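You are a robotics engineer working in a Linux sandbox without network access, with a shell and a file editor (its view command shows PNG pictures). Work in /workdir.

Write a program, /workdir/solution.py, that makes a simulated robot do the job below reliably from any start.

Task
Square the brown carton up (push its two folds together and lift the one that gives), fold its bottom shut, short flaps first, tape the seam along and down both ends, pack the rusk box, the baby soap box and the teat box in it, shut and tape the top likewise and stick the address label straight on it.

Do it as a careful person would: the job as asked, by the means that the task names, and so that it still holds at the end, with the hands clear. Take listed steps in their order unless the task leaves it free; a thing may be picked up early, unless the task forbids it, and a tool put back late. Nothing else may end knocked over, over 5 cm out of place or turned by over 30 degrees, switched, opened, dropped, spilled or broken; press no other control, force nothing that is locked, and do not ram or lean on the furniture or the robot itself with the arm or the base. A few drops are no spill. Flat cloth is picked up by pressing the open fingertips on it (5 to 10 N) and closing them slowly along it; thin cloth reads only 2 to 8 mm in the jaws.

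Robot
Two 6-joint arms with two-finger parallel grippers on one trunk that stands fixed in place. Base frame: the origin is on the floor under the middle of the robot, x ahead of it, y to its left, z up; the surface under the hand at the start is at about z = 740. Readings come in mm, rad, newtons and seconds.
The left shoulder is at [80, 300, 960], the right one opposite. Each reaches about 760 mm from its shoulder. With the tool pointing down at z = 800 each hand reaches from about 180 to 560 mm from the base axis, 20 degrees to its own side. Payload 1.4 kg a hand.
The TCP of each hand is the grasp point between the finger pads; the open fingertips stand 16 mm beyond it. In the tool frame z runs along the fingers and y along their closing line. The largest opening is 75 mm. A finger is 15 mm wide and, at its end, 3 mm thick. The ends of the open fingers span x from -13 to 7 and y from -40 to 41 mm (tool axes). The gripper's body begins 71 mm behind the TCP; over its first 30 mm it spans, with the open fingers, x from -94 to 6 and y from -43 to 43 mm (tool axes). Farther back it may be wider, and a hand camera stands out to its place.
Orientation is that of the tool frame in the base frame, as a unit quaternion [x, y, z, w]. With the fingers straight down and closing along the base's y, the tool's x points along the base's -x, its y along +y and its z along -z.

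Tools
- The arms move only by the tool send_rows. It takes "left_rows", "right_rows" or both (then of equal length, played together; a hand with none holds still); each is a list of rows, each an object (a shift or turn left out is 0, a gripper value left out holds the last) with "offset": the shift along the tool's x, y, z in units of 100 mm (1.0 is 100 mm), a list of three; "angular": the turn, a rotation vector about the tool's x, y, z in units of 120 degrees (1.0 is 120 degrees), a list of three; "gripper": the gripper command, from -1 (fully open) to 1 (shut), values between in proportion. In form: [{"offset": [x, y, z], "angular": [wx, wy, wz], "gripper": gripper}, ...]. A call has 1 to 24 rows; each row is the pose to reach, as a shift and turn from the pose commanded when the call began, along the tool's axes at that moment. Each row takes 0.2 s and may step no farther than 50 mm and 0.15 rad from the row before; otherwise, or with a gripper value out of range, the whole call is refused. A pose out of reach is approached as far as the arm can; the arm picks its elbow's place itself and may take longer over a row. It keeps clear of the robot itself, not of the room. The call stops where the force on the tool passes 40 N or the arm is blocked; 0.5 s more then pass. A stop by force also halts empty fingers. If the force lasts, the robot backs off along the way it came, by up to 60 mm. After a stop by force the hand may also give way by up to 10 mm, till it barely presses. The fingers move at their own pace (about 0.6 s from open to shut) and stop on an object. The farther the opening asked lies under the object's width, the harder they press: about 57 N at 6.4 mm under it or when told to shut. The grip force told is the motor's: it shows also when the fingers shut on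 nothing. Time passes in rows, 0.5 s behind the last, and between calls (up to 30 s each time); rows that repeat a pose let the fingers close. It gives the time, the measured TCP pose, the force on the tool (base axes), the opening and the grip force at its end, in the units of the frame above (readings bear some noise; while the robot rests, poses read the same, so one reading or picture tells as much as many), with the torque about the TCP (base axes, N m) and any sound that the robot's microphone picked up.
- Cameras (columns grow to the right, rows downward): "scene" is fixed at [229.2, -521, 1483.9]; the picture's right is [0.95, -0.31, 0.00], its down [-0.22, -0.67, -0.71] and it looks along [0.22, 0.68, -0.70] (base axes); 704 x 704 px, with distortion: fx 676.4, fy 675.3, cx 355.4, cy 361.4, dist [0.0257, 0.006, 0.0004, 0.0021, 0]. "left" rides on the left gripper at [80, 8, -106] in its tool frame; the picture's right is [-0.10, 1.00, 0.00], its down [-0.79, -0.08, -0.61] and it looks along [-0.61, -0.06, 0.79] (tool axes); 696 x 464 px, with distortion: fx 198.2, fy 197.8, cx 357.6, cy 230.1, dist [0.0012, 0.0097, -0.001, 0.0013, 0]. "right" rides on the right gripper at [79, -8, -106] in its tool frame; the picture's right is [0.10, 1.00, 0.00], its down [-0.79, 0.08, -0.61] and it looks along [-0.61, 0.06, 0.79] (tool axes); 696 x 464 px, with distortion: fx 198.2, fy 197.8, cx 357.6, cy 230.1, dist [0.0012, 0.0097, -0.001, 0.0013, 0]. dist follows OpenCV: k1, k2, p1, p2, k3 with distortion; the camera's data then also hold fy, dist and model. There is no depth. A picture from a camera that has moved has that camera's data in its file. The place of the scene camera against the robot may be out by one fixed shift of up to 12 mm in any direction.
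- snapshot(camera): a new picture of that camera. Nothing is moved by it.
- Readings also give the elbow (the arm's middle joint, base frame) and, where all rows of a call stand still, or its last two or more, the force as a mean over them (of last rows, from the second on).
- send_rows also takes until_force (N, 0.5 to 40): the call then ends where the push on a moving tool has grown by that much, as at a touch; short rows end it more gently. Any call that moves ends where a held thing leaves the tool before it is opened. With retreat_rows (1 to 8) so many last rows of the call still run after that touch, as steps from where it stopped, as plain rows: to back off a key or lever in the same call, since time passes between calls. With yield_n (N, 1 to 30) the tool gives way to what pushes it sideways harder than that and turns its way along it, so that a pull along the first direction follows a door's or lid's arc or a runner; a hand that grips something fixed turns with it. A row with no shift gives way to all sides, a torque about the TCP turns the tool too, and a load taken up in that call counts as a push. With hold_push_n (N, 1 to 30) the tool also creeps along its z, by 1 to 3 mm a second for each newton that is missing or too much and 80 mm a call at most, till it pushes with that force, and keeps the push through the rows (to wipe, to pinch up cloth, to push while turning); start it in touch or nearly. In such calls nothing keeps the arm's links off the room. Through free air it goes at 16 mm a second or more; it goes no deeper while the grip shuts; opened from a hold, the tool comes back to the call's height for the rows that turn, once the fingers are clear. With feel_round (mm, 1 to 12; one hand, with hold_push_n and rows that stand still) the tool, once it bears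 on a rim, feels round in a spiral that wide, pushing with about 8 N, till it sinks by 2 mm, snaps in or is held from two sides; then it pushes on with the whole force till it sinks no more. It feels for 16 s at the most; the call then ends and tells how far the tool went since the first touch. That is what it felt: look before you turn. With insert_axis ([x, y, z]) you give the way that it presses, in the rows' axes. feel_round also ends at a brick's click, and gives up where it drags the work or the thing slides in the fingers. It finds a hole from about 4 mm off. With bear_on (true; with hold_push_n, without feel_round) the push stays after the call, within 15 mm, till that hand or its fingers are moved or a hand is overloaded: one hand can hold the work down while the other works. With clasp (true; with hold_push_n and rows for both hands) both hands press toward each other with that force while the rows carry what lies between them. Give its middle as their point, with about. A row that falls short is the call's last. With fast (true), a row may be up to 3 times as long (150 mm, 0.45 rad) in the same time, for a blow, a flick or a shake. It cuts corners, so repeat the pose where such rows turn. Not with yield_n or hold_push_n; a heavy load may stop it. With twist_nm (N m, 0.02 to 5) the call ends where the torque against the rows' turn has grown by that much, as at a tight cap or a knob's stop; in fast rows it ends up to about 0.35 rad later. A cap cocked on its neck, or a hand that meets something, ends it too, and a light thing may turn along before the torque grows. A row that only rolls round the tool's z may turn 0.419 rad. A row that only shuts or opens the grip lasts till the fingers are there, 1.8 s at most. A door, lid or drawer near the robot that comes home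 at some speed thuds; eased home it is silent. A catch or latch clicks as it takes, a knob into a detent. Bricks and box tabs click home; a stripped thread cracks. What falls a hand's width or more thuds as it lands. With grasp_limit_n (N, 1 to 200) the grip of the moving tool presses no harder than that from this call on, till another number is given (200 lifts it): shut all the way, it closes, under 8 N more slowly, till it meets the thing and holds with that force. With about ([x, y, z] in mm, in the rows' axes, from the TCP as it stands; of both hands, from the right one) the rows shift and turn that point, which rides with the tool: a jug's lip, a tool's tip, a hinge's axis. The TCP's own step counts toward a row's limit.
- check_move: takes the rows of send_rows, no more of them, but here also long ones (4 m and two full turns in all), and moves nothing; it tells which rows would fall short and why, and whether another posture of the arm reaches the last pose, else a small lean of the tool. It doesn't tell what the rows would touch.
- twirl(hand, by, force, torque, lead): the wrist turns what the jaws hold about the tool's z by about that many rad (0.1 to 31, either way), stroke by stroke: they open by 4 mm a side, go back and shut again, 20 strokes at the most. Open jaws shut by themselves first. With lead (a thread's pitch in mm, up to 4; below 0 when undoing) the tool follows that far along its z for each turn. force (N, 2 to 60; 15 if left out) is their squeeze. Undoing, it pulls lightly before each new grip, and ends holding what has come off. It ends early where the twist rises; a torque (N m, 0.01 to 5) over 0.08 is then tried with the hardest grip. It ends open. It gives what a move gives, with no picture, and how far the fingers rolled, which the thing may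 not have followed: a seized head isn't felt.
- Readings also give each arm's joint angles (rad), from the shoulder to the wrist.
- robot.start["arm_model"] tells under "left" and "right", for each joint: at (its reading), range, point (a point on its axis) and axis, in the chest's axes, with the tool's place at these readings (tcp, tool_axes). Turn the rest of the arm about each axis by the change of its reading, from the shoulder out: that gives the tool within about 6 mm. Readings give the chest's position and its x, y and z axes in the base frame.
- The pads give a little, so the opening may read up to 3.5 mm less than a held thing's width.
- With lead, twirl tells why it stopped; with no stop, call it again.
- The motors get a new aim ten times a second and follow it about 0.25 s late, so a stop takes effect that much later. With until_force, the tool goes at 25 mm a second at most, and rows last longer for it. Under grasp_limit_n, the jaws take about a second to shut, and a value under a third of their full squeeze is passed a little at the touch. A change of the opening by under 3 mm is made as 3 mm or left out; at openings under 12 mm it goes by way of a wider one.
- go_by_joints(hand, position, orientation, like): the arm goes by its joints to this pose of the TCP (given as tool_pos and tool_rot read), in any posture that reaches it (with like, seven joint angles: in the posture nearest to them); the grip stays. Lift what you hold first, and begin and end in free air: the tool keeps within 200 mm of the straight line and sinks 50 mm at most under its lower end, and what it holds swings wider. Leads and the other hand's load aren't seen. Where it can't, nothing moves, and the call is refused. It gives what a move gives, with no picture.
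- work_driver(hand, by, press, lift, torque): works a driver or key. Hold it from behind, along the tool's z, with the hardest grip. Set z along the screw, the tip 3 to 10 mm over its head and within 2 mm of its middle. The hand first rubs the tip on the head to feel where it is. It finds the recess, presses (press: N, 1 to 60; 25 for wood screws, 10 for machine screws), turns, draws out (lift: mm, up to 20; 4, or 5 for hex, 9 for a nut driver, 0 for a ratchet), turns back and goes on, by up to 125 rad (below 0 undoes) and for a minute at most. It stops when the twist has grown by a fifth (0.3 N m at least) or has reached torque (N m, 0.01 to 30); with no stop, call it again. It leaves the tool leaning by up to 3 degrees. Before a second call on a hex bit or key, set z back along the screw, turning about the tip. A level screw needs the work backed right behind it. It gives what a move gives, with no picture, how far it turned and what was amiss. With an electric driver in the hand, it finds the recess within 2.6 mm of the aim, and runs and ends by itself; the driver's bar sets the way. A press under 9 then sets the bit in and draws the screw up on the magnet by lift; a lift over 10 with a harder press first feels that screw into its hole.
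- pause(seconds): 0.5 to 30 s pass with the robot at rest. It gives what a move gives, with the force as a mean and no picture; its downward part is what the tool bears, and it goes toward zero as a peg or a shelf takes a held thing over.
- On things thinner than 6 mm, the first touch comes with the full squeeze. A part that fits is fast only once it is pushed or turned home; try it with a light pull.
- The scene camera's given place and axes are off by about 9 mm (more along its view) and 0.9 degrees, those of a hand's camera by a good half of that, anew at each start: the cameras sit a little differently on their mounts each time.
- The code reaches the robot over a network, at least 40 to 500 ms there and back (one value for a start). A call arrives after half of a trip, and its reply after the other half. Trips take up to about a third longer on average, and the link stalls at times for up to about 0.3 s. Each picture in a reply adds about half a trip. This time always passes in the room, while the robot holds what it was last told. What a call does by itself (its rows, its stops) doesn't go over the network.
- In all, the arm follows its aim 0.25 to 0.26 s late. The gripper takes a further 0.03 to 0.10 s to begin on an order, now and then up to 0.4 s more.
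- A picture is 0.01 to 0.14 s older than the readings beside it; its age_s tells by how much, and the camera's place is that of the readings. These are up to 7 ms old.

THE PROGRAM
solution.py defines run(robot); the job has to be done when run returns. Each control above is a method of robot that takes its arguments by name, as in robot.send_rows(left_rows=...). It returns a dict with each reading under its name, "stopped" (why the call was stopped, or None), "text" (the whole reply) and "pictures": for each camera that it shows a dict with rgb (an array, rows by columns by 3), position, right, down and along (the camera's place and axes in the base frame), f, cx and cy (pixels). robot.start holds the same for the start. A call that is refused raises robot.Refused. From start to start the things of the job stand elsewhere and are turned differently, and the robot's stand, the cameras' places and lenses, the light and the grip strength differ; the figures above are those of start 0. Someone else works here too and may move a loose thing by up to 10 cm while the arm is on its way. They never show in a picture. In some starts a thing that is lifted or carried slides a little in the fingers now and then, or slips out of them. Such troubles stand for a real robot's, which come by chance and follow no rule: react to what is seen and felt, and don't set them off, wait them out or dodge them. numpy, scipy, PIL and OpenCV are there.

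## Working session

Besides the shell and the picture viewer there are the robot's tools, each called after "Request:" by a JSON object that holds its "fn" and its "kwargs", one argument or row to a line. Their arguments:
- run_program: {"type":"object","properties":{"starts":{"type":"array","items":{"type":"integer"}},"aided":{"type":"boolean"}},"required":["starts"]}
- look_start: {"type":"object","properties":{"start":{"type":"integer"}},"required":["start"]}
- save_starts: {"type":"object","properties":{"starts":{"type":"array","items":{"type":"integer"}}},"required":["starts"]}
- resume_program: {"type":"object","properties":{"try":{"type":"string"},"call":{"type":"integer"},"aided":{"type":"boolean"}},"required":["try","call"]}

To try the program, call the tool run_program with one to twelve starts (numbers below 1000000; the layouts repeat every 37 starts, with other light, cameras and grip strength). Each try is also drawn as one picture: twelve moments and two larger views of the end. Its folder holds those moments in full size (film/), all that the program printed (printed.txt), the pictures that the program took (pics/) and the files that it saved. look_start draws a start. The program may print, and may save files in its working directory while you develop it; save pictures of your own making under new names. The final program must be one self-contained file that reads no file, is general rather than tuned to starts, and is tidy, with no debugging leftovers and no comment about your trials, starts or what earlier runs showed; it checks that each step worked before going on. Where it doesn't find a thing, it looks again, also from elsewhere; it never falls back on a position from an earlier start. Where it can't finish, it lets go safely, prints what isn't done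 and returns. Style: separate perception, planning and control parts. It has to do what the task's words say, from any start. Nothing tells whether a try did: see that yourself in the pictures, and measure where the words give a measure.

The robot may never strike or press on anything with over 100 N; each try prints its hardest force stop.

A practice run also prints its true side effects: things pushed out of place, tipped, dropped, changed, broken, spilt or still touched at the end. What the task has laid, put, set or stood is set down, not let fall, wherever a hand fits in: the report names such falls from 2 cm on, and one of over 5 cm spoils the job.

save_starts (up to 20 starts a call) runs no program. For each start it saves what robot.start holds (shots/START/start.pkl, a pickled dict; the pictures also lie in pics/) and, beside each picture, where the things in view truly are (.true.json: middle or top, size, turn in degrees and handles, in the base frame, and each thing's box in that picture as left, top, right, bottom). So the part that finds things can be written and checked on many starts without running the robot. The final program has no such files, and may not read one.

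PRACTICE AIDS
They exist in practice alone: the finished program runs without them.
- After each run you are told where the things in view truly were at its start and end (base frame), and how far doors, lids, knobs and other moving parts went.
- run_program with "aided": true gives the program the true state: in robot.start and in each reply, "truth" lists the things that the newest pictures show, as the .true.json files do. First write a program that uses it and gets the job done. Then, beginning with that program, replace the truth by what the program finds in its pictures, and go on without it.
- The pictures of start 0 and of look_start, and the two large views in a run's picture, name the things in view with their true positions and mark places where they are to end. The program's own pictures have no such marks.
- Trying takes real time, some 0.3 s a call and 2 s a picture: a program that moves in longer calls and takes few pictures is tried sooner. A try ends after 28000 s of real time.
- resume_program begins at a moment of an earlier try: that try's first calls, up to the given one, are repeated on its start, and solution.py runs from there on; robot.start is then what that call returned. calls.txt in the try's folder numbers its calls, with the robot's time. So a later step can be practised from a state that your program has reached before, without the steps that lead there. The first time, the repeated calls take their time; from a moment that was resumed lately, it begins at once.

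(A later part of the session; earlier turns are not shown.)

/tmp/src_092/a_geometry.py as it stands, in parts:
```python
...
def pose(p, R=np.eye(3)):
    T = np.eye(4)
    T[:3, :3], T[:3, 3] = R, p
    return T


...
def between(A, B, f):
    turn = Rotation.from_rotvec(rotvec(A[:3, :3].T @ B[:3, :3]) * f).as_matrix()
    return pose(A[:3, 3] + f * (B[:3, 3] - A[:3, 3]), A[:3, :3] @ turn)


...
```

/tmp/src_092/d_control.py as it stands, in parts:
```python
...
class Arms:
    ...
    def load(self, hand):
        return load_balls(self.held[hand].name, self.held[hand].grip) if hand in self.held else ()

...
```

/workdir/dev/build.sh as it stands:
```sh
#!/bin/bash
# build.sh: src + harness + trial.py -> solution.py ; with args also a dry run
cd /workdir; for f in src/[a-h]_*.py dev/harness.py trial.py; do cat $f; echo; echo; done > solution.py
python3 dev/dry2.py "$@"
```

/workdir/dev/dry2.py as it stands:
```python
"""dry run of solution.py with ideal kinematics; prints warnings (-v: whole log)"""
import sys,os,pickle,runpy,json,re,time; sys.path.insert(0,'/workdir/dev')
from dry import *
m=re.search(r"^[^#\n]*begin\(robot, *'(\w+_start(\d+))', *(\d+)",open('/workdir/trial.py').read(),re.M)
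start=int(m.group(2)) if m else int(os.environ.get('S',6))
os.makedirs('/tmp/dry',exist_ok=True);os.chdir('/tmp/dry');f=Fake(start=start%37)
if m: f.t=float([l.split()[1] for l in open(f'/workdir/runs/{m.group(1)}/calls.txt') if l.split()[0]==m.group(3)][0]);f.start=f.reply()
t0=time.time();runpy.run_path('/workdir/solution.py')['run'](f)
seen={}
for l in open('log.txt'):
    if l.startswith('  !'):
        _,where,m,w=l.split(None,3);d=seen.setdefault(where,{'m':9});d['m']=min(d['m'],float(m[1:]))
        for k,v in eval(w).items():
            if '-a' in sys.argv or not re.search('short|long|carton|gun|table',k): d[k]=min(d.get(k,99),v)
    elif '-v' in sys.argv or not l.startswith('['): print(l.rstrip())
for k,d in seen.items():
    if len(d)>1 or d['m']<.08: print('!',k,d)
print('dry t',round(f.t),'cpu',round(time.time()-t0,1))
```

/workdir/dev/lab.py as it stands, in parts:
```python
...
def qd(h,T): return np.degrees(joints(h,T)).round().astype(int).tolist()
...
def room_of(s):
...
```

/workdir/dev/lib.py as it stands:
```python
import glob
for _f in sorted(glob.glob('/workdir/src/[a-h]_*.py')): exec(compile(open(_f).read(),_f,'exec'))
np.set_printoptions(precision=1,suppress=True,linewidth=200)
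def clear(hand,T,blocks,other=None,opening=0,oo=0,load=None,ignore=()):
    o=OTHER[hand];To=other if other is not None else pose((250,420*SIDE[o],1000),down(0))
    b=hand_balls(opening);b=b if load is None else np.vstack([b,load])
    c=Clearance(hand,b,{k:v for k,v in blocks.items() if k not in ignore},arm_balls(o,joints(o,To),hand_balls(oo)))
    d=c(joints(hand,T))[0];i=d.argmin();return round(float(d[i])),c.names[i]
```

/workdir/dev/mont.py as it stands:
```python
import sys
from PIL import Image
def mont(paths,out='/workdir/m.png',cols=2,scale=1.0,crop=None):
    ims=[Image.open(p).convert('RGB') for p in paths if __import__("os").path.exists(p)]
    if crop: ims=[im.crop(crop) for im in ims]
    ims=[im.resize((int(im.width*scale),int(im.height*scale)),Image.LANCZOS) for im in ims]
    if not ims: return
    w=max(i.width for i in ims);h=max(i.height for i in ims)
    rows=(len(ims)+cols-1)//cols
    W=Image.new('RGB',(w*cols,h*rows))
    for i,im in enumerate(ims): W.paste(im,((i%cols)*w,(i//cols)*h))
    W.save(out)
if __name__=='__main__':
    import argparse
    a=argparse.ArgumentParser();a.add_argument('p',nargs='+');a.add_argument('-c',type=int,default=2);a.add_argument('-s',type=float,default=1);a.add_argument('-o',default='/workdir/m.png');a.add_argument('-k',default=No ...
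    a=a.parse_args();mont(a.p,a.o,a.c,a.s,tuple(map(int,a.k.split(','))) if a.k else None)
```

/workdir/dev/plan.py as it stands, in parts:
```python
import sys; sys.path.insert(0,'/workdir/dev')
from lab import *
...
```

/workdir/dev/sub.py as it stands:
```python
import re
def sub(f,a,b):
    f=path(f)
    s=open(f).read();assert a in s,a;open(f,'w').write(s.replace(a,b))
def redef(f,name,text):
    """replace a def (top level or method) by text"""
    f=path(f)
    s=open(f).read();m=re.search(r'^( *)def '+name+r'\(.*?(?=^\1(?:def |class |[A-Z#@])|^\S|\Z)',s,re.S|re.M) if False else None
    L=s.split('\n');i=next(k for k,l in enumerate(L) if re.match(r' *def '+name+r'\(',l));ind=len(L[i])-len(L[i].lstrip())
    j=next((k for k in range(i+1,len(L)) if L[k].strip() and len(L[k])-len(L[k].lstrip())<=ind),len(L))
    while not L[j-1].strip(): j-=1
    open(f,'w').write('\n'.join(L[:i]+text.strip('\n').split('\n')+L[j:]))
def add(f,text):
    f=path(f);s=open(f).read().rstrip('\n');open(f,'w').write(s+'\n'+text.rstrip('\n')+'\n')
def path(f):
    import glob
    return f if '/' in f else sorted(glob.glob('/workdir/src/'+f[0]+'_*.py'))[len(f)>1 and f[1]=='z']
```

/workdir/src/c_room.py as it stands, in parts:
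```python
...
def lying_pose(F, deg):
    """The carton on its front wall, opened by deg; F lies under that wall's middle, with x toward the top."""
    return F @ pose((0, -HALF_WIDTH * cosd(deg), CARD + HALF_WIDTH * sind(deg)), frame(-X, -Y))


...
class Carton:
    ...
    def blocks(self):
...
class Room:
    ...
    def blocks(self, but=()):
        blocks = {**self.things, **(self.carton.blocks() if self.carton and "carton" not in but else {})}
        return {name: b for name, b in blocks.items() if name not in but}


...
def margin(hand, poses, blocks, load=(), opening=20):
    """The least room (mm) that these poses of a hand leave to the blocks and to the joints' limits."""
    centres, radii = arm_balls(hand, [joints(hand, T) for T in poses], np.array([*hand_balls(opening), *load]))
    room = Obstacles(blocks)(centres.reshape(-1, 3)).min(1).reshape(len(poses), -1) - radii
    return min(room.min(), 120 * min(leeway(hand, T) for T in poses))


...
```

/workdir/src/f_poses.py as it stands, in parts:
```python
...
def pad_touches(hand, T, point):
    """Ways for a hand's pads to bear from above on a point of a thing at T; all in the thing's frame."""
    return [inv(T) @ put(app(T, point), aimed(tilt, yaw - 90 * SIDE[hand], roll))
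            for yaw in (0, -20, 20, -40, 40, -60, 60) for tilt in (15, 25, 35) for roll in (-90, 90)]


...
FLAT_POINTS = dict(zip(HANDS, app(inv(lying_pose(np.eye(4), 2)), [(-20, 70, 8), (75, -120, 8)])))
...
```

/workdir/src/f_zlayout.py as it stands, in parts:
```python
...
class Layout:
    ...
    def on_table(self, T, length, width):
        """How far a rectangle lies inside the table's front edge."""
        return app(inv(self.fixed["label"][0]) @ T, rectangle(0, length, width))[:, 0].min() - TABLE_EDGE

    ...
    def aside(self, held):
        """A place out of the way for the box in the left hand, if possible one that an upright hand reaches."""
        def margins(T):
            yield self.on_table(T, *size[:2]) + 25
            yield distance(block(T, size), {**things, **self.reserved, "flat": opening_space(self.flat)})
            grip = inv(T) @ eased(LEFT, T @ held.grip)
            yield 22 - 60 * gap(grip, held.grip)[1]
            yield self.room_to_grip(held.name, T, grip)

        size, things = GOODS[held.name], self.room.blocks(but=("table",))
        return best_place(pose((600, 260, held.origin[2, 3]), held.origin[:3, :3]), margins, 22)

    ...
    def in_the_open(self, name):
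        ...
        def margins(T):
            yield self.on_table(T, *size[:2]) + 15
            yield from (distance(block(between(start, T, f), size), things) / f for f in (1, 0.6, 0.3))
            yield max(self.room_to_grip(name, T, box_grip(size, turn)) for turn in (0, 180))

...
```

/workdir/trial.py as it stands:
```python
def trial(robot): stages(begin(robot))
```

View /workdir/m.png

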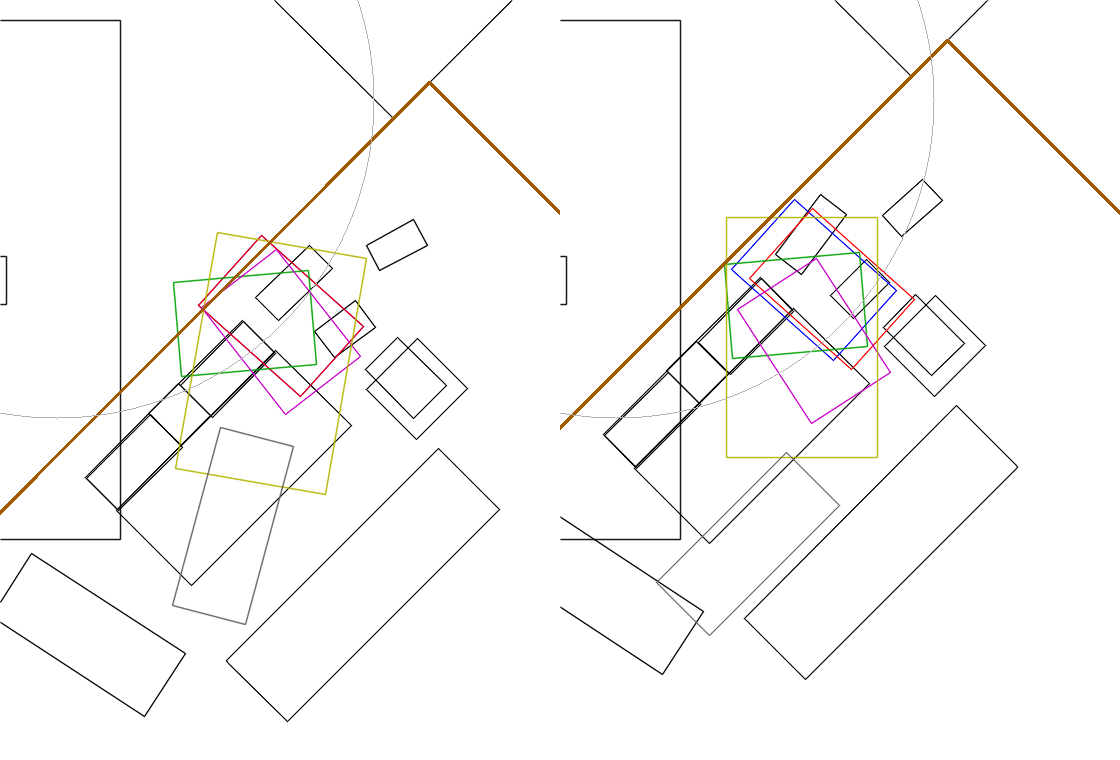

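```bash
cd /workdir && cat > /tmp/e1.py <<'E'
import sys; sys.path.insert(0,'/workdir/dev')
from sub import *
sub('fz','yield 22 - 60 * gap','yield 20 - 60 * gap')
sub('fz','margins, 22)','margins, 15)')
sub('f','for yaw in (0, -20, 20, -40, 40, -60, 60) for tilt in (15, 25, 35)','for tilt in (15, 25, 35, 45) for yaw in (0, -20, 20, -40, 40, -70, 70)')
E
python3 /tmp/e1.py && for s in 33 1; do S=$s dev/build.sh | grep  'place m\|^pick\|dry t\|pick:\|set_down\|drag\|FAIL\|TROU\|box' | grep -v stow | cut -c1-150; done; S=0 dev/build.sh | tail -1
```

```text
pick rusk box [0. 0.] 29
place marg [570,185] 44 [19,33,18,18]
place marg [482,-22] 37 [88,62,102,204,29]
pick baby soap box [0. 0.] 29
place marg [480,110] 42 [7,5,20,16]
pick rusk box [-0.1  0. ] 21
== pack the rusk box: call 333 t 623
pick baby soap box [0.1 0. ] 22
== pack the baby soap box: call 352 t 653
place marg [538,118] 28 [26,66,122,296,24]
pick teat box [0. 0.] 24
== pack the teat box: call 379 t 698
! let_go:1633 {'m': 0.13, 'l:rusk box': -18, 'l:baby soap box': -14, 'l:teat box': -14}
! set_down:1640 {'m': 0.13, 'l:rusk box': -5, 'l:baby soap box': -4}
! drag:1723 {'m': 0.24, 'l:baby soap box': -15, 'l:teat box': -15}
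! drag:1728 {'m': 0.23, 'l:baby soap box': -13, 'l:teat box': -14}
! drag:1731 {'m': 0.23, 'l:baby soap box': -8, 'l:teat box': -11}
dry t 1063 cpu 55.1
pick rusk box [0. 0.] 53
place marg [600,245] 63 [80,19,18,20]
pick baby soap box [0. 0.] 14
place marg [480,215] 55 [28,33,20,17]
pick rusk box [0.1 0. ] 24
== pack the rusk box: call 324 t 607
pick baby soap box [0. 0.] 45
== pack the baby soap box: call 343 t 637
pick teat box [0.1 0. ] 10
== pack the teat box: call 360 t 669
! let_go:1633 {'m': 0.14, 'l:rusk box': -18, 'l:baby soap box': -14, 'l:teat box': -14}
! set_down:1640 {'m': 0.14, 'l:rusk box': -5, 'l:baby soap box': -5}
dry t 1036 cpu 70.4
dry t 926 cpu 28.2
```

```bash
cd /workdir && cat > /tmp/e1.py <<'E'
import sys; sys.path.insert(0,'/workdir/dev')
from sub import *
sub('fz','yield 20 - 60 * gap','yield 25 - 60 * gap')
sub('fz','yield self.on_table(T, *size[:2]) + 25','yield 3 * self.on_table(T, *size[:2]) + 30')
sub('fz','yield self.on_table(T, *size[:2]) + 15','yield 3 * self.on_table(T, *size[:2])')
E
python3 /tmp/e1.py && for s in 33; do S=$s dev/build.sh | grep  'place m\|^pick\|dry t\|pick:\|set_down\|drag\|FAIL\|TROU\|box' | grep -v stow | cut -c1-150; done; S=0 dev/build.sh | tail -1
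```

```text
pick rusk box [0. 0.] 29
place marg [585,185] 54 [18,27,19,16]
place marg [482,-22] 37 [220,62,102,204,29]
pick baby soap box [0. 0.] 29
place marg [495,110] 42 [8,8,25,14]
pick rusk box [-0.1 -0.1] 20
== pack the rusk box: call 333 t 623
pick baby soap box [0.1 0. ] 20
== pack the baby soap box: call 352 t 654
place marg [538,118] 28 [33,66,122,296,24]
pick teat box [0. 0.] 24
== pack the teat box: call 379 t 701
! let_go:1633 {'m': 0.12, 'l:rusk box': -18, 'l:baby soap box': -14, 'l:teat box': -14}
! set_down:1640 {'m': 0.12, 'l:rusk box': -5, 'l:baby soap box': -4}
! drag:1723 {'m': 0.24, 'l:baby soap box': -15, 'l:teat box': -15}
! drag:1728 {'m': 0.23, 'l:baby soap box': -13, 'l:teat box': -14}
! drag:1731 {'m': 0.23, 'l:baby soap box': -8, 'l:teat box': -11}
! pick:2038 {'m': 0.2, 'l:baby soap box': 8}
dry t 1063 cpu 56.6
dry t 926 cpu 27.8
```

Request:
{"fn": "run_program", "kwargs": {
  "starts": [1,15,18,33],
  "aided": true
}}

```text
start 1: the program ran to its end; ended at 577 s after 252 calls; force stops 1, the hardest at 53 N; side effects: none; picture: runs/093_start1/film.png
truly, at the start (base frame, mm): brown carton middle [312.0, -163.0, 742.0], turned -135.0 degrees; rusk box middle [385.0, 76.0, 760.0], turned -127.0 degrees; brown carton inside top [280.0, -132.0, 818.0], turned -135.0 degrees; baby soap box middle [467.0, -15.0, 756.0], turned -135.0 degrees; teat box middle [554.0, 120.0, 760.0], turned -138.0 degrees; address label middle [573.0, -92.0, 815.0], turned -135.0 degrees; brown carton front top flap middle [375.0, -226.0, 742.0], turned to 0.0 degrees (shut 90.0, open 0.0); brown carton left top flap middle [397.0, -199.0, 748.0], turned to 0.0 degrees (shut 90.0, open 0.0); brown carton left wall middle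 [337.0, -139.0, 748.0], turned to 2.0 degrees (shut 90.0, open 0.0); brown carton back top flap middle [269.0, -332.0, 751.0], turned to 0.0 degrees (shut 90.0, open 0.0); brown carton back wall middle [206.0, -269.0, 751.0], turned to 178.0 degrees (shut 90.0, open 0.0); brown carton left bottom flap middle [277.0, -79.0, 748.0], turned to 0.0 degrees (shut 90.0, open 0.0); brown carton front bottom flap middle [249.0, -101.0, 742.0], turned to 0.0 degrees (shut 90.0, open 0.0); brown carton back bottom flap middle [143.0, -207.0, 751.0], turned to 0.0 degrees (shut 90.0, open 0.0); carton leaflet middle [518.0, -472.0, 873.0], turned -134.0 degrees; label feeder middle [591.0, -110.0, 777.0], turned -135.0 degrees
truly, at the end (base frame, mm): brown carton middle [374.0, -47.0, 742.0], turned -90.0 degrees; rusk box middle [604.0, 244.0, 760.0], turned -129.0 degrees; brown carton inside top [329.0, -47.0, 818.0], turned -90.0 degrees; baby soap box middle [496.0, 244.0, 756.0], turned -140.0 degrees; teat box middle [554.0, 120.0, 760.0], turned -138.0 degrees; address label middle [573.0, -92.0, 815.0], turned -135.0 degrees; carton leaflet middle [518.0, -472.0, 873.0], turned -134.0 degrees; brown carton right wall middle [374.0, -232.0, 744.0], turned to 2.0 degrees (shut 90.0, open 0.0); brown carton right top flap middle [459.0, -232.0, 744.0], turned to -0.1 degrees (shut 90.0, open 0.0); brown carton right bottom flap middle [289.0, -232.0, 744.0], turned to 0.1 degrees (shut 90.0, open 0.0); brown carton back wall middle [374.0, -197.0, 751.0], turned to 178.0 degrees (shut 90.0, open 0.0); brown carton back top flap middle [463.0, -197.0, 751.0], turned to 0.5 degrees (shut 90.0, open 0.0); brown carton back bottom flap middle [285.0, -197.0, 751.0],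 turned to 0.3 degrees (shut 90.0, open 0.0); cooktop dial middle [480.0, 593.0, 887.0], turned to 210.0 degrees (shut 210.0, open 0.0); label feeder middle [591.0, -110.0, 777.0], turned -135.0 degrees; blue tape gun middle [44.0, -521.0, 769.0], turned -33.0 degrees
truly, parts that move: brown carton front top flap turns from 90 (shut) to 0 (open) degrees: 0 at the start, 0 to 0.1 on the way, 0 at the end; brown carton left top flap turns from 90 (shut) to 0 (open) degrees: 0 at the start, 0 to 0 on the way, 0 at the end; brown carton left wall turns from 90 (shut) to 0 (open) degrees: 2 at the start, 2 to 2.1 on the way, 2 at the end; brown carton back top flap turns from 90 (shut) to 0 (open) degrees: 0 at the start, 0 to 0.6 on the way, 0.5 at the end; brown carton back wall turns from 90 (shut) to 0 (open) degrees: 178 at the start, 178 to 178 on the way, 178 at the end; brown carton left bottom flap turns from 90 (shut) to 0 (open) degrees: 0 at the start, 0 to 0 on the way, 0 at the end; brown carton front bottom flap turns from 90 (shut) to 0 (open) degrees: 0 at the start, 0 to 0 on the way, 0 at the end; brown carton back bottom flap turns from 90 (shut) to 0 (open) degrees: 0 at the start, 0 to 0.3 on the way, 0.3 at the end
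Trying to make room: stopped in row 2 (right hand): the force on the tool passed its limit at 53 N (the readings are from after the stop); the commanded pose is now the measured one
Trying to square the carton up: the carton does not open
Trying to square the carton up: the carton does not open
Trying to square the carton up: the carton does not open
Trying to square the carton up: the carton does not open

start 15: the program ran to its end; ended at 271 s after 111 calls; force stops 2, the hardest at 46 N; side effects: none; picture: runs/093_start15/film.png
truly, at the start (base frame, mm): brown carton middle [312.0, -163.0, 742.0], turned -135.0 degrees; rusk box middle [395.0, 68.0, 760.0], turned -137.0 degrees; brown carton inside top [280.0, -132.0, 818.0], turned -135.0 degrees; baby soap box middle [467.0, -15.0, 756.0], turned -135.0 degrees; teat box middle [565.0, 126.0, 760.0], turned 120.0 degrees; address label middle [573.0, -92.0, 815.0], turned -135.0 degrees; brown carton left top flap middle [397.0, -199.0, 748.0], turned to 0.0 degrees (shut 90.0, open 0.0); brown carton front top flap middle [375.0, -226.0, 742.0], turned to 0.0 degrees (shut 90.0, open 0.0); brown carton left wall middle [337.0, -139.0, 748.0], turned to 2.0 degrees (shut 90.0, open 0.0); brown carton back top flap middle [269.0, -332.0, 751.0], turned to 0.0 degrees (shut 90.0, open 0.0); brown carton back wall middle [206.0, -269.0, 751.0], turned to 178.0 degrees (shut 90.0, open 0.0); brown carton left bottom flap middle [277.0, -79.0, 748.0], turned to 0.0 degrees (shut 90.0, open 0.0); brown carton front bottom flap middle [249.0, -101.0, 742.0], turned to 0.0 degrees (shut 90.0, open 0.0); brown carton back bottom flap middle [143.0, -207.0, 751.0], turned to 0.0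 degrees (shut 90.0, open 0.0); carton leaflet middle [532.0, -455.0, 873.0], turned -136.0 degrees; label feeder middle [591.0, -110.0, 777.0], turned -135.0 degrees
truly, at the end (base frame, mm): brown carton middle [313.0, -162.0, 742.0], turned -135.0 degrees; rusk box middle [606.0, 257.0, 760.0], turned -139.0 degrees; brown carton inside top [281.0, -130.0, 818.0], turned -135.0 degrees; baby soap box middle [485.0, 200.0, 756.0], turned -124.0 degrees; teat box middle [565.0, 126.0, 760.0], turned 120.0 degrees; address label middle [573.0, -92.0, 815.0], turned -135.0 degrees; carton leaflet middle [532.0, -455.0, 873.0], turned -136.0 degrees; brown carton back top flap middle [268.0, -330.0, 751.0], turned to 0.5 degrees (shut 90.0, open 0.0); brown carton front top flap middle [375.0, -225.0, 742.0], turned to 0.0 degrees (shut 90.0, open 0.0); brown carton left top flap middle [397.0, -198.0, 748.0], turned to 0.0 degrees (shut 90.0, open 0.0); brown carton back wall middle [206.0, -267.0, 751.0], turned to 178.0 degrees (shut 90.0, open 0.0); brown carton left wall middle [338.0, -137.0, 748.0], turned to 2.0 degrees (shut 90.0, open 0.0); brown carton back bottom flap middle [144.0, -204.0, 751.0], turned to 0.0 degrees (shut 90.0, open 0.0); brown carton front bottom flap middle [250.0, -99.0, 742.0], turned to 0.0 degrees (shut 90.0, open 0.0); brown carton left bottom flap middle [278.0, -77.0, 748.0], turned to 0.0 degrees (shut 90.0, open 0.0); label feeder middle [591.0, -110.0, 777.0], turned -135.0 degrees
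truly, parts that move: brown carton left top flap turns from 90 (shut) to 0 (open) degrees: 0 at the start, 0 to 0 on the way, 0 at the end; brown carton front top flap turns from 90 (shut) to 0 (open) degrees: 0 at the start, 0 to 0 on the way, 0 at the end; brown carton left wall turns from 90 (shut) to 0 (open) degrees: 2 at the start, 2 to 2 on the way, 2 at the end; brown carton back top flap turns from 90 (shut) to 0 (open) degrees: 0 at the start, 0 to 0.5 on the way, 0.5 at the end; brown carton back wall turns from 90 (shut) to 0 (open) degrees: 178 at the start, 178 to 178 on the way, 178 at the end; brown carton left bottom flap turns from 90 (shut) to 0 (open) degrees: 0 at the start, 0 to 0 on the way, 0 at the end; brown carton front bottom flap turns from 90 (shut) to 0 (open) degrees: 0 at the start, 0 to 0 on the way, 0 at the end; brown carton back bottom flap turns from 90 (shut) to 0 (open) degrees: 0 at the start, 0 to 0 on the way, 0 at the end
Trying to make room: stopped in row 8 (right hand): the force on the tool passed its limit at 44 N (the readings are from after the stop); the commanded pose is now the measured one
Trying to make room: stopped in row 8 (right hand): the force on the tool passed its limit at 46 N (the readings are from after the stop); the commanded pose is now the measured one
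Trying to make room: row 16 steps farther than a row can; nothing moved
Trying to make room: row 15 steps farther than a row can; nothing moved

start 18: the program ran to its end; ended at 341 s after 124 calls; force stops 4, the hardest at 59 N; side effects: none; picture: runs/093_start18/film.png
truly, at the start (base frame, mm): brown carton middle [312.0, -163.0, 742.0], turned -135.0 degrees; rusk box middle [396.0, 64.0, 760.0], turned -121.0 degrees; brown carton inside top [280.0, -132.0, 818.0], turned -135.0 degrees; baby soap box middle [467.0, -15.0, 756.0], turned -135.0 degrees; teat box middle [553.0, 100.0, 760.0], turned 162.0 degrees; address label middle [573.0, -92.0, 815.0], turned -135.0 degrees; brown carton left wall middle [337.0, -139.0, 748.0], turned to 2.0 degrees (shut 90.0, open 0.0); brown carton left bottom flap middle [277.0, -79.0, 748.0], turned to 0.0 degrees (shut 90.0, open 0.0); brown carton front bottom flap middle [249.0, -101.0, 742.0], turned to 0.0 degrees (shut 90.0, open 0.0); brown carton left top flap middle [397.0, -199.0, 748.0], turned to 0.0 degrees (shut 90.0, open 0.0); brown carton front top flap middle [375.0, -226.0, 742.0], turned to 0.0 degrees (shut 90.0, open 0.0); brown carton back wall middle [206.0, -269.0, 751.0], turned to 178.0 degrees (shut 90.0, open 0.0); brown carton back bottom flap middle [143.0, -207.0, 751.0], turned to 0.0 degrees (shut 90.0, open 0.0); brown carton back top flap middle [269.0, -332.0, 751.0], turned to 0.0 degrees (shut 90.0, open 0.0); label feeder middle [591.0, -110.0, 777.0], turned -135.0 degrees; carton leaflet middle [492.0, -481.0, 873.0], turned -134.0 degrees
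truly, at the end (base frame, mm): brown carton middle [318.0, -160.0, 742.0], turned -139.0 degrees; rusk box middle [604.0, 249.0, 760.0], turned -121.0 degrees; brown carton inside top [289.0, -126.0, 818.0], turned -139.0 degrees; baby soap box middle [498.0, 248.0, 756.0], turned -135.0 degrees; teat box middle [553.0, 100.0, 760.0], turned 162.0 degrees; address label middle [573.0, -92.0, 815.0], turned -135.0 degrees; carton leaflet middle [492.0, -481.0, 873.0], turned -134.0 degrees; brown carton back top flap middle [262.0, -325.0, 751.0], turned to 0.4 degrees (shut 90.0, open 0.0); brown carton front top flap middle [375.0, -228.0, 742.0], turned to 0.0 degrees (shut 90.0, open 0.0); brown carton left top flap middle [400.0, -202.0, 748.0], turned to 0.0 degrees (shut 90.0, open 0.0); brown carton back wall middle [204.0, -258.0, 751.0], turned to 178.0 degrees (shut 90.0, open 0.0); brown carton left wall middle [344.0, -137.0, 748.0], turned to 2.0 degrees (shut 90.0, open 0.0); brown carton back bottom flap middle [146.0, -190.0, 751.0], turned to 0.0 degrees (shut 90.0, open 0.0); brown carton front bottom flap middle [260.0, -93.0, 742.0], turned to 0.0 degrees (shut 90.0, open 0.0); brown carton left bottom flap middle [289.0, -73.0, 748.0], turned to 0.0 degrees (shut 90.0, open 0.0); label feeder middle [591.0, -110.0, 777.0], turned -135.0 degrees
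truly, parts that move: brown carton left wall turns from 90 (shut) to 0 (open) degrees: 2 at the start, 2 to 2 on the way, 2 at the end; brown carton left bottom flap turns from 90 (shut) to 0 (open) degrees: 0 at the start, 0 to 0 on the way, 0 at the end; brown carton front bottom flap turns from 90 (shut) to 0 (open) degrees: 0 at the start, 0 to 0 on the way, 0 at the end; brown carton left top flap turns from 90 (shut) to 0 (open) degrees: 0 at the start, 0 to 0 on the way, 0 at the end; brown carton front top flap turns from 90 (shut) to 0 (open) degrees: 0 at the start, 0 to 0 on the way, 0 at the end; brown carton back wall turns from 90 (shut) to 0 (open) degrees: 178 at the start, 178 to 178 on the way, 178 at the end; brown carton back bottom flap turns from 90 (shut) to 0 (open) degrees: 0 at the start, 0 to 0 on the way, 0 at the end; brown carton back top flap turns from 90 (shut) to 0 (open) degrees: 0 at the start, 0 to 0.6 on the way, 0.4 at the end
Trying to make room: stopped in row 2 (right hand): the force on the tool passed its limit at 48 N (the readings are from after the stop); the commanded pose is now the measured one
Trying to make room: stopped in row 2 (right hand): the force on the tool passed its limit at 58 N (the readings are from after the stop); the commanded pose is now the measured one
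Trying to make room: stopped in row 2 (right hand): the force on the tool passed its limit at 51 N (the readings are from after the stop); the commanded pose is now the measured one
Trying to make room: stopped in row 2 (right hand): the force on the tool passed its limit at 59 N (the readings are from after the stop); the commanded pose is now the measured one

start 33: the program ran to its end; ended at 1229 s after 604 calls; force stops 0; side effects: none; picture: runs/093_start33/film.png
truly, at the start (base frame, mm): brown carton middle [382.0, -234.0, 742.0], turned -135.0 degrees; rusk box middle [457.0, -5.0, 760.0], turned -136.0 degrees; brown carton inside top [351.0, -203.0, 818.0], turned -135.0 degrees; baby soap box middle [542.0, -82.0, 756.0], turned -143.0 degrees; teat box middle [628.0, 58.0, 760.0], turned -152.0 degrees; address label middle [643.0, -163.0, 815.0], turned -135.0 degrees; brown carton left bottom flap middle [347.0, -149.0, 748.0], turned to 0.0 degrees (shut 90.0, open 0.0); brown carton front bottom flap middle [320.0, -171.0, 742.0], turned to 0.0 degrees (shut 90.0, open 0.0); brown carton left wall middle [407.0, -209.0, 748.0], turned to 2.0 degrees (shut 90.0, open 0.0); brown carton back bottom flap middle [214.0, -277.0, 751.0], turned to 0.0 degrees (shut 90.0, open 0.0); brown carton back wall middle [276.0, -340.0, 751.0], turned to 178.0 degrees (shut 90.0, open 0.0); brown carton left top flap middle [467.0, -269.0, 748.0], turned to 0.0 degrees (shut 90.0, open 0.0); brown carton front top flap middle [445.0, -297.0, 742.0], turned to 0.0 degrees (shut 90.0, open 0.0); cooktop dial middle [550.0, 522.0, 887.0], turned to 210.0 degrees (shut 210.0, open 0.0); brown carton right bottom flap middle [192.0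, -305.0, 744.0], turned to -0.0 degrees (shut 90.0, open 0.0); brown carton back top flap middle [339.0, -403.0, 751.0], turned to 0.0 degrees (shut 90.0, open 0.0)
truly, at the end (base frame, mm): brown carton middle [360.0, -277.0, 792.0], turned 132.0 degrees; address label middle [401.0, -252.0, 845.0], turned -138.0 degrees; brown carton front top flap middle [389.0, -252.0, 843.0], turned to 90.2 degrees (shut 90.0, open 0.0); brown carton left top flap middle [466.0, -280.0, 839.0], turned to 89.9 degrees (shut 90.0, open 0.0); brown carton left wall middle [492.0, -308.0, 792.0], turned to 89.0 degrees (shut 90.0, open 0.0); brown carton back top flap middle [444.0, -198.0, 843.0], turned to 90.2 degrees (shut 90.0, open 0.0); brown carton right top flap middle [368.0, -170.0, 839.0], turned to 89.9 degrees (shut 90.0, open 0.0); brown carton back wall middle [473.0, -173.0, 792.0], turned to 91.0 degrees (shut 90.0, open 0.0); carton leaflet middle [598.0, -518.0, 873.0], turned -139.0 degrees; brown carton right wall middle [342.0, -142.0, 792.0], turned to 89.0 degrees (shut 90.0, open 0.0); blue tape gun middle [112.0, -582.0, 769.0], turned -33.0 degrees; label feeder middle [662.0, -181.0, 777.0], turned -135.0 degrees
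truly, parts that move: brown carton left bottom flap turns from 90 (shut) to 0 (open) degrees: 0 at the start, -9.6 to 158.5 on the way, 89.7 at the end; brown carton front bottom flap turns from 90 (shut) to 0 (open) degrees: 0 at the start, -1.6 to 90.3 on the way, 90 at the end; brown carton left wall turns from 90 (shut) to 0 (open) degrees: 2 at the start, 2 to 135 on the way, 89 at the end; brown carton back bottom flap turns from 90 (shut) to 0 (open) degrees: 0 at the start, -1.4 to 90.3 on the way, 90 at the end; brown carton back wall turns from 90 (shut) to 0 (open) degrees: 178 at the start, 45 to 178 on the way, 91 at the end; brown carton left top flap turns from 90 (shut) to 0 (open) degrees: 0 at the start, 0 to 91.5 on the way, 89.9 at the end; brown carton front top flap turns from 90 (shut) to 0 (open) degrees: 0 at the start, -3.9 to 90.3 on the way, 90.2 at the end; cooktop dial turns from 210 (shut) to 0 (open) degrees: 210 at the start, 210 to 210 on the way, 210 at the end
```

```bash
cd /workdir && for s in 1 15 18; do echo "-- $s"; grep -E 'higher|TROUBLE|slid|^open' runs/093_start$s/log.txt | sed 's/(the readings.*the m//' | cut -c1-200 | head -12; done; sed -n '/== make room/,/TROUBLE/p' runs/093_start1/log.txt | cut -c1-150 | head -40; cat > /tmp/t.py <<'E'
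import sys; sys.path.insert(0,'/workdir/dev')
from lab import *
r=room_of(1); start=r.carton.pose; goal=lying_pose(pose((370,-30,740)),2); way=[between(start,goal,f) for f in np.linspace(0,1,6)]
for T,o in zip(pad_touches(RIGHT,goal,FLAT_POINTS[RIGHT]),[(t,y,ro) for t in (15,25,35,45) for y in (0,-20,20,-40,40,-70,70) for ro in (-90,90)]):
    m=margin(RIGHT,[G@T for G in way],r.blocks(but=('carton','table')),opening=0)
    if m>5: print(o,round(m),qd(RIGHT,start@T),qd(RIGHT,goal@T),(start@T)[:3,3].round())
E
python3 /tmp/t.py
```

```text
-- 1
higher left -0.5
TROUBLE @80 stopped in row 2 (right hand): the force on the tool passed its limit at 53 N e make_room:1757 slide:1736 drag:1723 feel_down:701 line:625 lines:622 play:601
higher left 1.1
higher right -1.4
[262] slid Le[-2,-8,7]F[0,0,-9] Re[-16,2,9]F[4,3,-14] lw=2 [367,-26,742] y-90 t0
@99 slide l cart [34,32,17,23,13,17,19] [-2,-6,0]~1 [88,0,0,0,0]
open [34,18,19,31]
TROUBLE @130 the carton does not open square_up:1764 open_folds:1692
TROUBLE @166 the carton does not open square_up:1764 open_folds:1692
TROUBLE @205 the carton does not open square_up:1764 open_folds:1692
TROUBLE @247 the carton does not open square_up:1764 open_folds:1692
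-- 15
higher left -1.4
TROUBLE @77 stopped in row 8 (right hand): the force on the tool passed its limit at 44 N e make_room:1757 slide:1736 drag:1723 feel_down:701 line:625 lines:622 play:601
higher left 0.7
TROUBLE @89 stopped in row 8 (right hand): the force on the tool passed its limit at 46 N e make_room:1757 slide:1736 drag:1723 feel_down:701 line:625 lines:622 play:601
TROUBLE @98 row 16 steps farther than a row can; nothing moved make_room:1757 slide:1736 drag:1721 travel:657 play:591 call:570
TROUBLE @106 row 15 steps farther than a row can; nothing moved make_room:1757 slide:1736 drag:1721 travel:657 play:591 call:570
-- 18
higher left -0.0
TROUBLE @79 stopped in row 2 (right hand): the force on the tool passed its limit at 48 N e make_room:1757 slide:1736 drag:1723 feel_down:701 line:625 lines:622 play:601
higher left 1.5
TROUBLE @92 stopped in row 2 (right hand): the force on the tool passed its limit at 58 N e make_room:1757 slide:1736 drag:1723 feel_down:701 line:625 lines:622 play:601
higher left 4.0
TROUBLE @105 stopped in row 2 (right hand): the force on the tool passed its limit at 51 N e make_room:1757 slide:1736 drag:1723 feel_down:701 line:625 lines:622 play:601
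higher left 7.0
TROUBLE @118 stopped in row 2 (right hand): the force on the tool passed its limit at 59 N e make_room:1757 slide:1736 drag:1723 feel_down:701 line:625 lines:622 play:601
== make room: call 99 t 270
@102 square_up r cart [36,36,15,21,36,18] [3,2,0]~1 [88,0,0,0,0]
table 741.72929953208
[286] 0 L[-1,0,6]F[0,-8] Re[-3,-13,79]F[0,0] w2 t0 [-3,28,0] -90.0
table 738.1201884826254
[301] 2 L[0,-2,8]F[-6,-10] Re[-11,41,21]F[0,1] w2 t0 [-2,22,6] -90.0
[306] 2 L[0,-3,11]F[-6,-10] Re[-11,41,22]F[1,0] w2 t0 [-2,22,8] -90.0
[312] 2 L[0,-3,7]F[-6,-10] Re[-10,42,22]F[1,-1] w2 t0 [-2,22,4] -90.0
[320] 2 L[0,-3,13]F[-5,-10] Re[-13,41,22]F[0,1] w2 t0 [-2,22,10] -90.0
[326] 2 L[1,-3,9]F[-5,-10] Re[-14,44,22]F[-1,2] w2 t0 [-1,22,6] -90.0
[332] 2 L[1,-4,5]F[-5,-10] Re[-12,44,22]F[-1,2] w2 t0 [-1,22,2] -90.0
TROUBLE @130 the carton does not open square_up:1764 open_folds:1692
(15, 0, 90) 12 [-17, 15, 148, 10, 77, 29] [13, 50, 86, 41, 75, 14] [ 277. -304.  763.]
(15, -20, 90) 28 [-17, 11, 154, 3, 80, 49] [12, 45, 95, 32, 77, 33] [ 276. -303.  763.]
(15, -40, -90) 6 [13, 5, 163, -3, 92, -82] [24, 33, 118, 15, 83, -115] [ 276. -301.  763.]
(15, -40, 90) 31 [-15, 7, 160, -2, 85, 70] [12, 40, 104, 24, 81, 53] [ 276. -301.  763.]
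(15, -70, -90) 28 [17, 11, 154, 3, 100, -49] [28, 36, 114, 16, 92, -82] [ 276. -299.  763.]
(25, -20, 90) 8 [-23, 11, 161, -10, 72, 44] [9, 43, 102, 22, 68, 31] [ 274. -304.  763.]
(25, -40, 90) 11 [-19, 7, 170, -19, 80, 68] [10, 37, 114, 9, 74, 52] [ 273. -301.  763.]
(25, -70, -90) 8 [23, 11, 162, -10, 108, -45] [29, 32, 125, -2, 94, -82] [ 274. -298.  763.]
```

```bash
cd /workdir && sed -n '/TROUBLE @130/,$p' runs/093_start1/log.txt | grep -A4 '^table\|square_up' | grep -v '^--' | cut -c1-110 | awk '/^\[/{c++; if(c>2) next} !/^\[/{c=0} 1' | head -30; for r in 092_start1 092_start15 092_start0 092_start2 092_start10 092_start11 093_start33; do echo $r; grep -A1 '^table' runs/$r/log.txt | cut -c1-110; done; ls runs/093_start1/film
```

```text
TROUBLE @130 the carton does not open square_up:1764 open_folds:1692
@138 square_up r cart [34,33,27,20,11,19,13] [2,1,0]~1 [88,0,0,0,0]
table 739.6050958347942
[359] 0 L[-1,0,6]F[0,-8] Re[1,-11,81]F[0,0] w2 tNone  None
table 738.3825977159843
[374] 2 L[1,-4,9]F[-8,-14] Re[-11,43,22]F[-1,2] w2 tNone  None
[380] 2 L[1,-4,11]F[-7,-14] Re[-12,42,21]F[-1,2] w2 tNone  None
TROUBLE @166 the carton does not open square_up:1764 open_folds:1692
@174 square_up r cart [34,34,24,20,11,14] [3,2,0]~1 [88,0,0,0,0]
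table 740.4864657054238
[432] 0 L[0,0,5]F[0,-8] Re[-1,-13,80]F[1,-1] w2 tNone  None
table 738.5630273781987
[447] 2 L[0,-4,8]F[-6,-11] Re[-11,42,23]F[1,-1] w2 tNone  None
[454] 2 L[0,-5,10]F[-6,-11] Re[-9,41,22]F[1,-1] w2 tNone  None
TROUBLE @205 the carton does not open square_up:1764 open_folds:1692
@213 square_up r cart [36,35,26,20,12] [2,2,0]~1 [88,0,0,0,0]
table 739.6466379806784
[508] 0 L[-3,0,5]F[-1,-6] Re[0,-16,82]F[1,-3] w2 tNone  None
table 739.7351001380486
[521] 2 L[-1,-4,6]F[-6,-12] Re[-10,44,22]F[-1,2] w2 tNone  None
[529] 2 L[-2,-2,8]F[-7,-13] Re[-6,18,7]F[10,3] w2 tNone  None
TROUBLE @247 the carton does not open square_up:1764 open_folds:1692
FAIL gave up square the carton up
092_start1
table 736.1374616159635
[293] 0 L[0,0,1]F[0,-2] Re[-2,-16,82]F[-1,4] w2 t0 [-2,2,6] -87.0
table 737.3189536361242
[307] 2 L[0,2,1]F[-8,-11] Re[-3,13,6]F[13,-1] w2 t0 [-2,6,7] -88.0
092_start15
table 735.9843216475903
[241] 0 L[-1,0,1]F[0,0] Re[1,-16,86]F[2,-5] w2 t0 [2,1,6] -86.0
table 735.9762816026614
[254] 2 L[-1,2,2]F[-7,-10] Re[-14,45,23]F[-2,3] w2 t0 [3,5,8] -87.0
092_start0
table 737.2282461100621
[264] 0 L[0,0,1]F[0,-1] Re[-1,-18,82]F[1,0] w2 tNone  None
table 738.28652804877
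[276] 2 L[0,2,1]F[-8,-11] Re[-5,35,20]F[3,-2] w2 tNone  None
092_start2
table 737.0800194541616
[226] 0 L[-1,0,1]F[-1,0] Re[2,-17,84]F[2,-4] w2 t0 [2,4,5] -89.0
table 737.2204147006564
[240] 2 L[0,3,2]F[-8,-11] Re[-7,38,19]F[0,1] w2 t0 [4,9,7] -90.0
092_start10
table 739.0647944792482
[136] 0 L[1,0,2]F[-1,-1] Re[-1,-9,81]F[1,0] w2 tNone  None
table 741.027137722543
[149] 2 L[-2,2,-2]F[-6,-8] Re[-11,46,20]F[-1,2] w2 tNone  None
092_start11
table 739.4618616801725
[136] 0 L[0,0,2]F[-1,-2] Re[0,-16,83]F[1,-3] w2 t0 [1,2,3] -89.0
table 740.0041011576673
[149] 2 L[-1,1,0]F[-6,-9] Re[-10,43,20]F[1,0] w2 t0 [3,5,4] -90.0
093_start33
table 735.5954709774451
[251] 0 L[-1,0,2]F[0,-2] Re[-2,-15,85]F[0,0] w2 t0 [0,1,6] -93.0
table 739.9253754265236
[264] 2 L[-1,3,-3]F[-7,-9] Re[-9,44,22]F[0,1] w2 t0 [1,3,4] -93.0
00_0s.png
01_59s.png
02_78s.png
03_113s.png
04_174s.png
05_210s.png
06_259s.png
07_295s.png
08_352s.png
09_430s.png
10_484s.png
11_577s.png
```

```bash
cd /workdir && python3 dev/mont.py runs/093_start1/film/{07_295s,08_352s,09_430s}.png -c 3 -s 1.3 -k 150,150,480,480; sed -n '100,112p' runs/093_start1/who.txt; python3 - <<'E'
import pickle,numpy as np
np.set_printoptions(precision=1,suppress=True,linewidth=200)
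for r,n in (('093_start1',104),('092_start1',101)):
    s=pickle.load(open(f'/workdir/runs/{r}/st/{n}.pkl','rb')); print(s['errors']['left'],s['aim']['left'][:3,3],s['command']['left'][:3,3])
E
```

```text
100 275 send_rows square_up:1762 attempt:1662 
101 276 send_rows approach:1595 square_up:1763 
102 276 snapshot approach:1596 square_up:1763 
103 280 send_rows approach:1597 square_up:1763 
104 280 send_rows bar_left_fold:1697 square_up:1764 
105 284 send_rows bar_left_fold:1698 square_up:1764 
106 286 send_rows bar_left_fold:1700 square_up:1764 
107 289 send_rows bar_left_fold:1704 square_up:1764 
108 290 send_rows bar_left_fold:1705 square_up:1764 
109 295 send_rows open_folds:1680 square_up:1764 
110 296 send_rows open_folds:1680 square_up:1764 
111 297 send_rows open_folds:1684 square_up:1764 
112 298 send_rows open_folds:1684 square_up:1764 
[ 0.2  0.4  0.6  1.4  0.5  0.8 -0.2 -0.7 -1.4  1.6  1.6 -2.4  0.  -0.  -0.1] [337.1  97.8 806. ] [337.9  93.2 808.8]
[ 0.2  0.4  0.5  1.5  0.5  0.8  0.2 -0.8 -1.5  1.6  2.  -2.6 -0.  -0.  -0.1] [330.8  93.4 806. ] [330.7  88.7 808.9]
```

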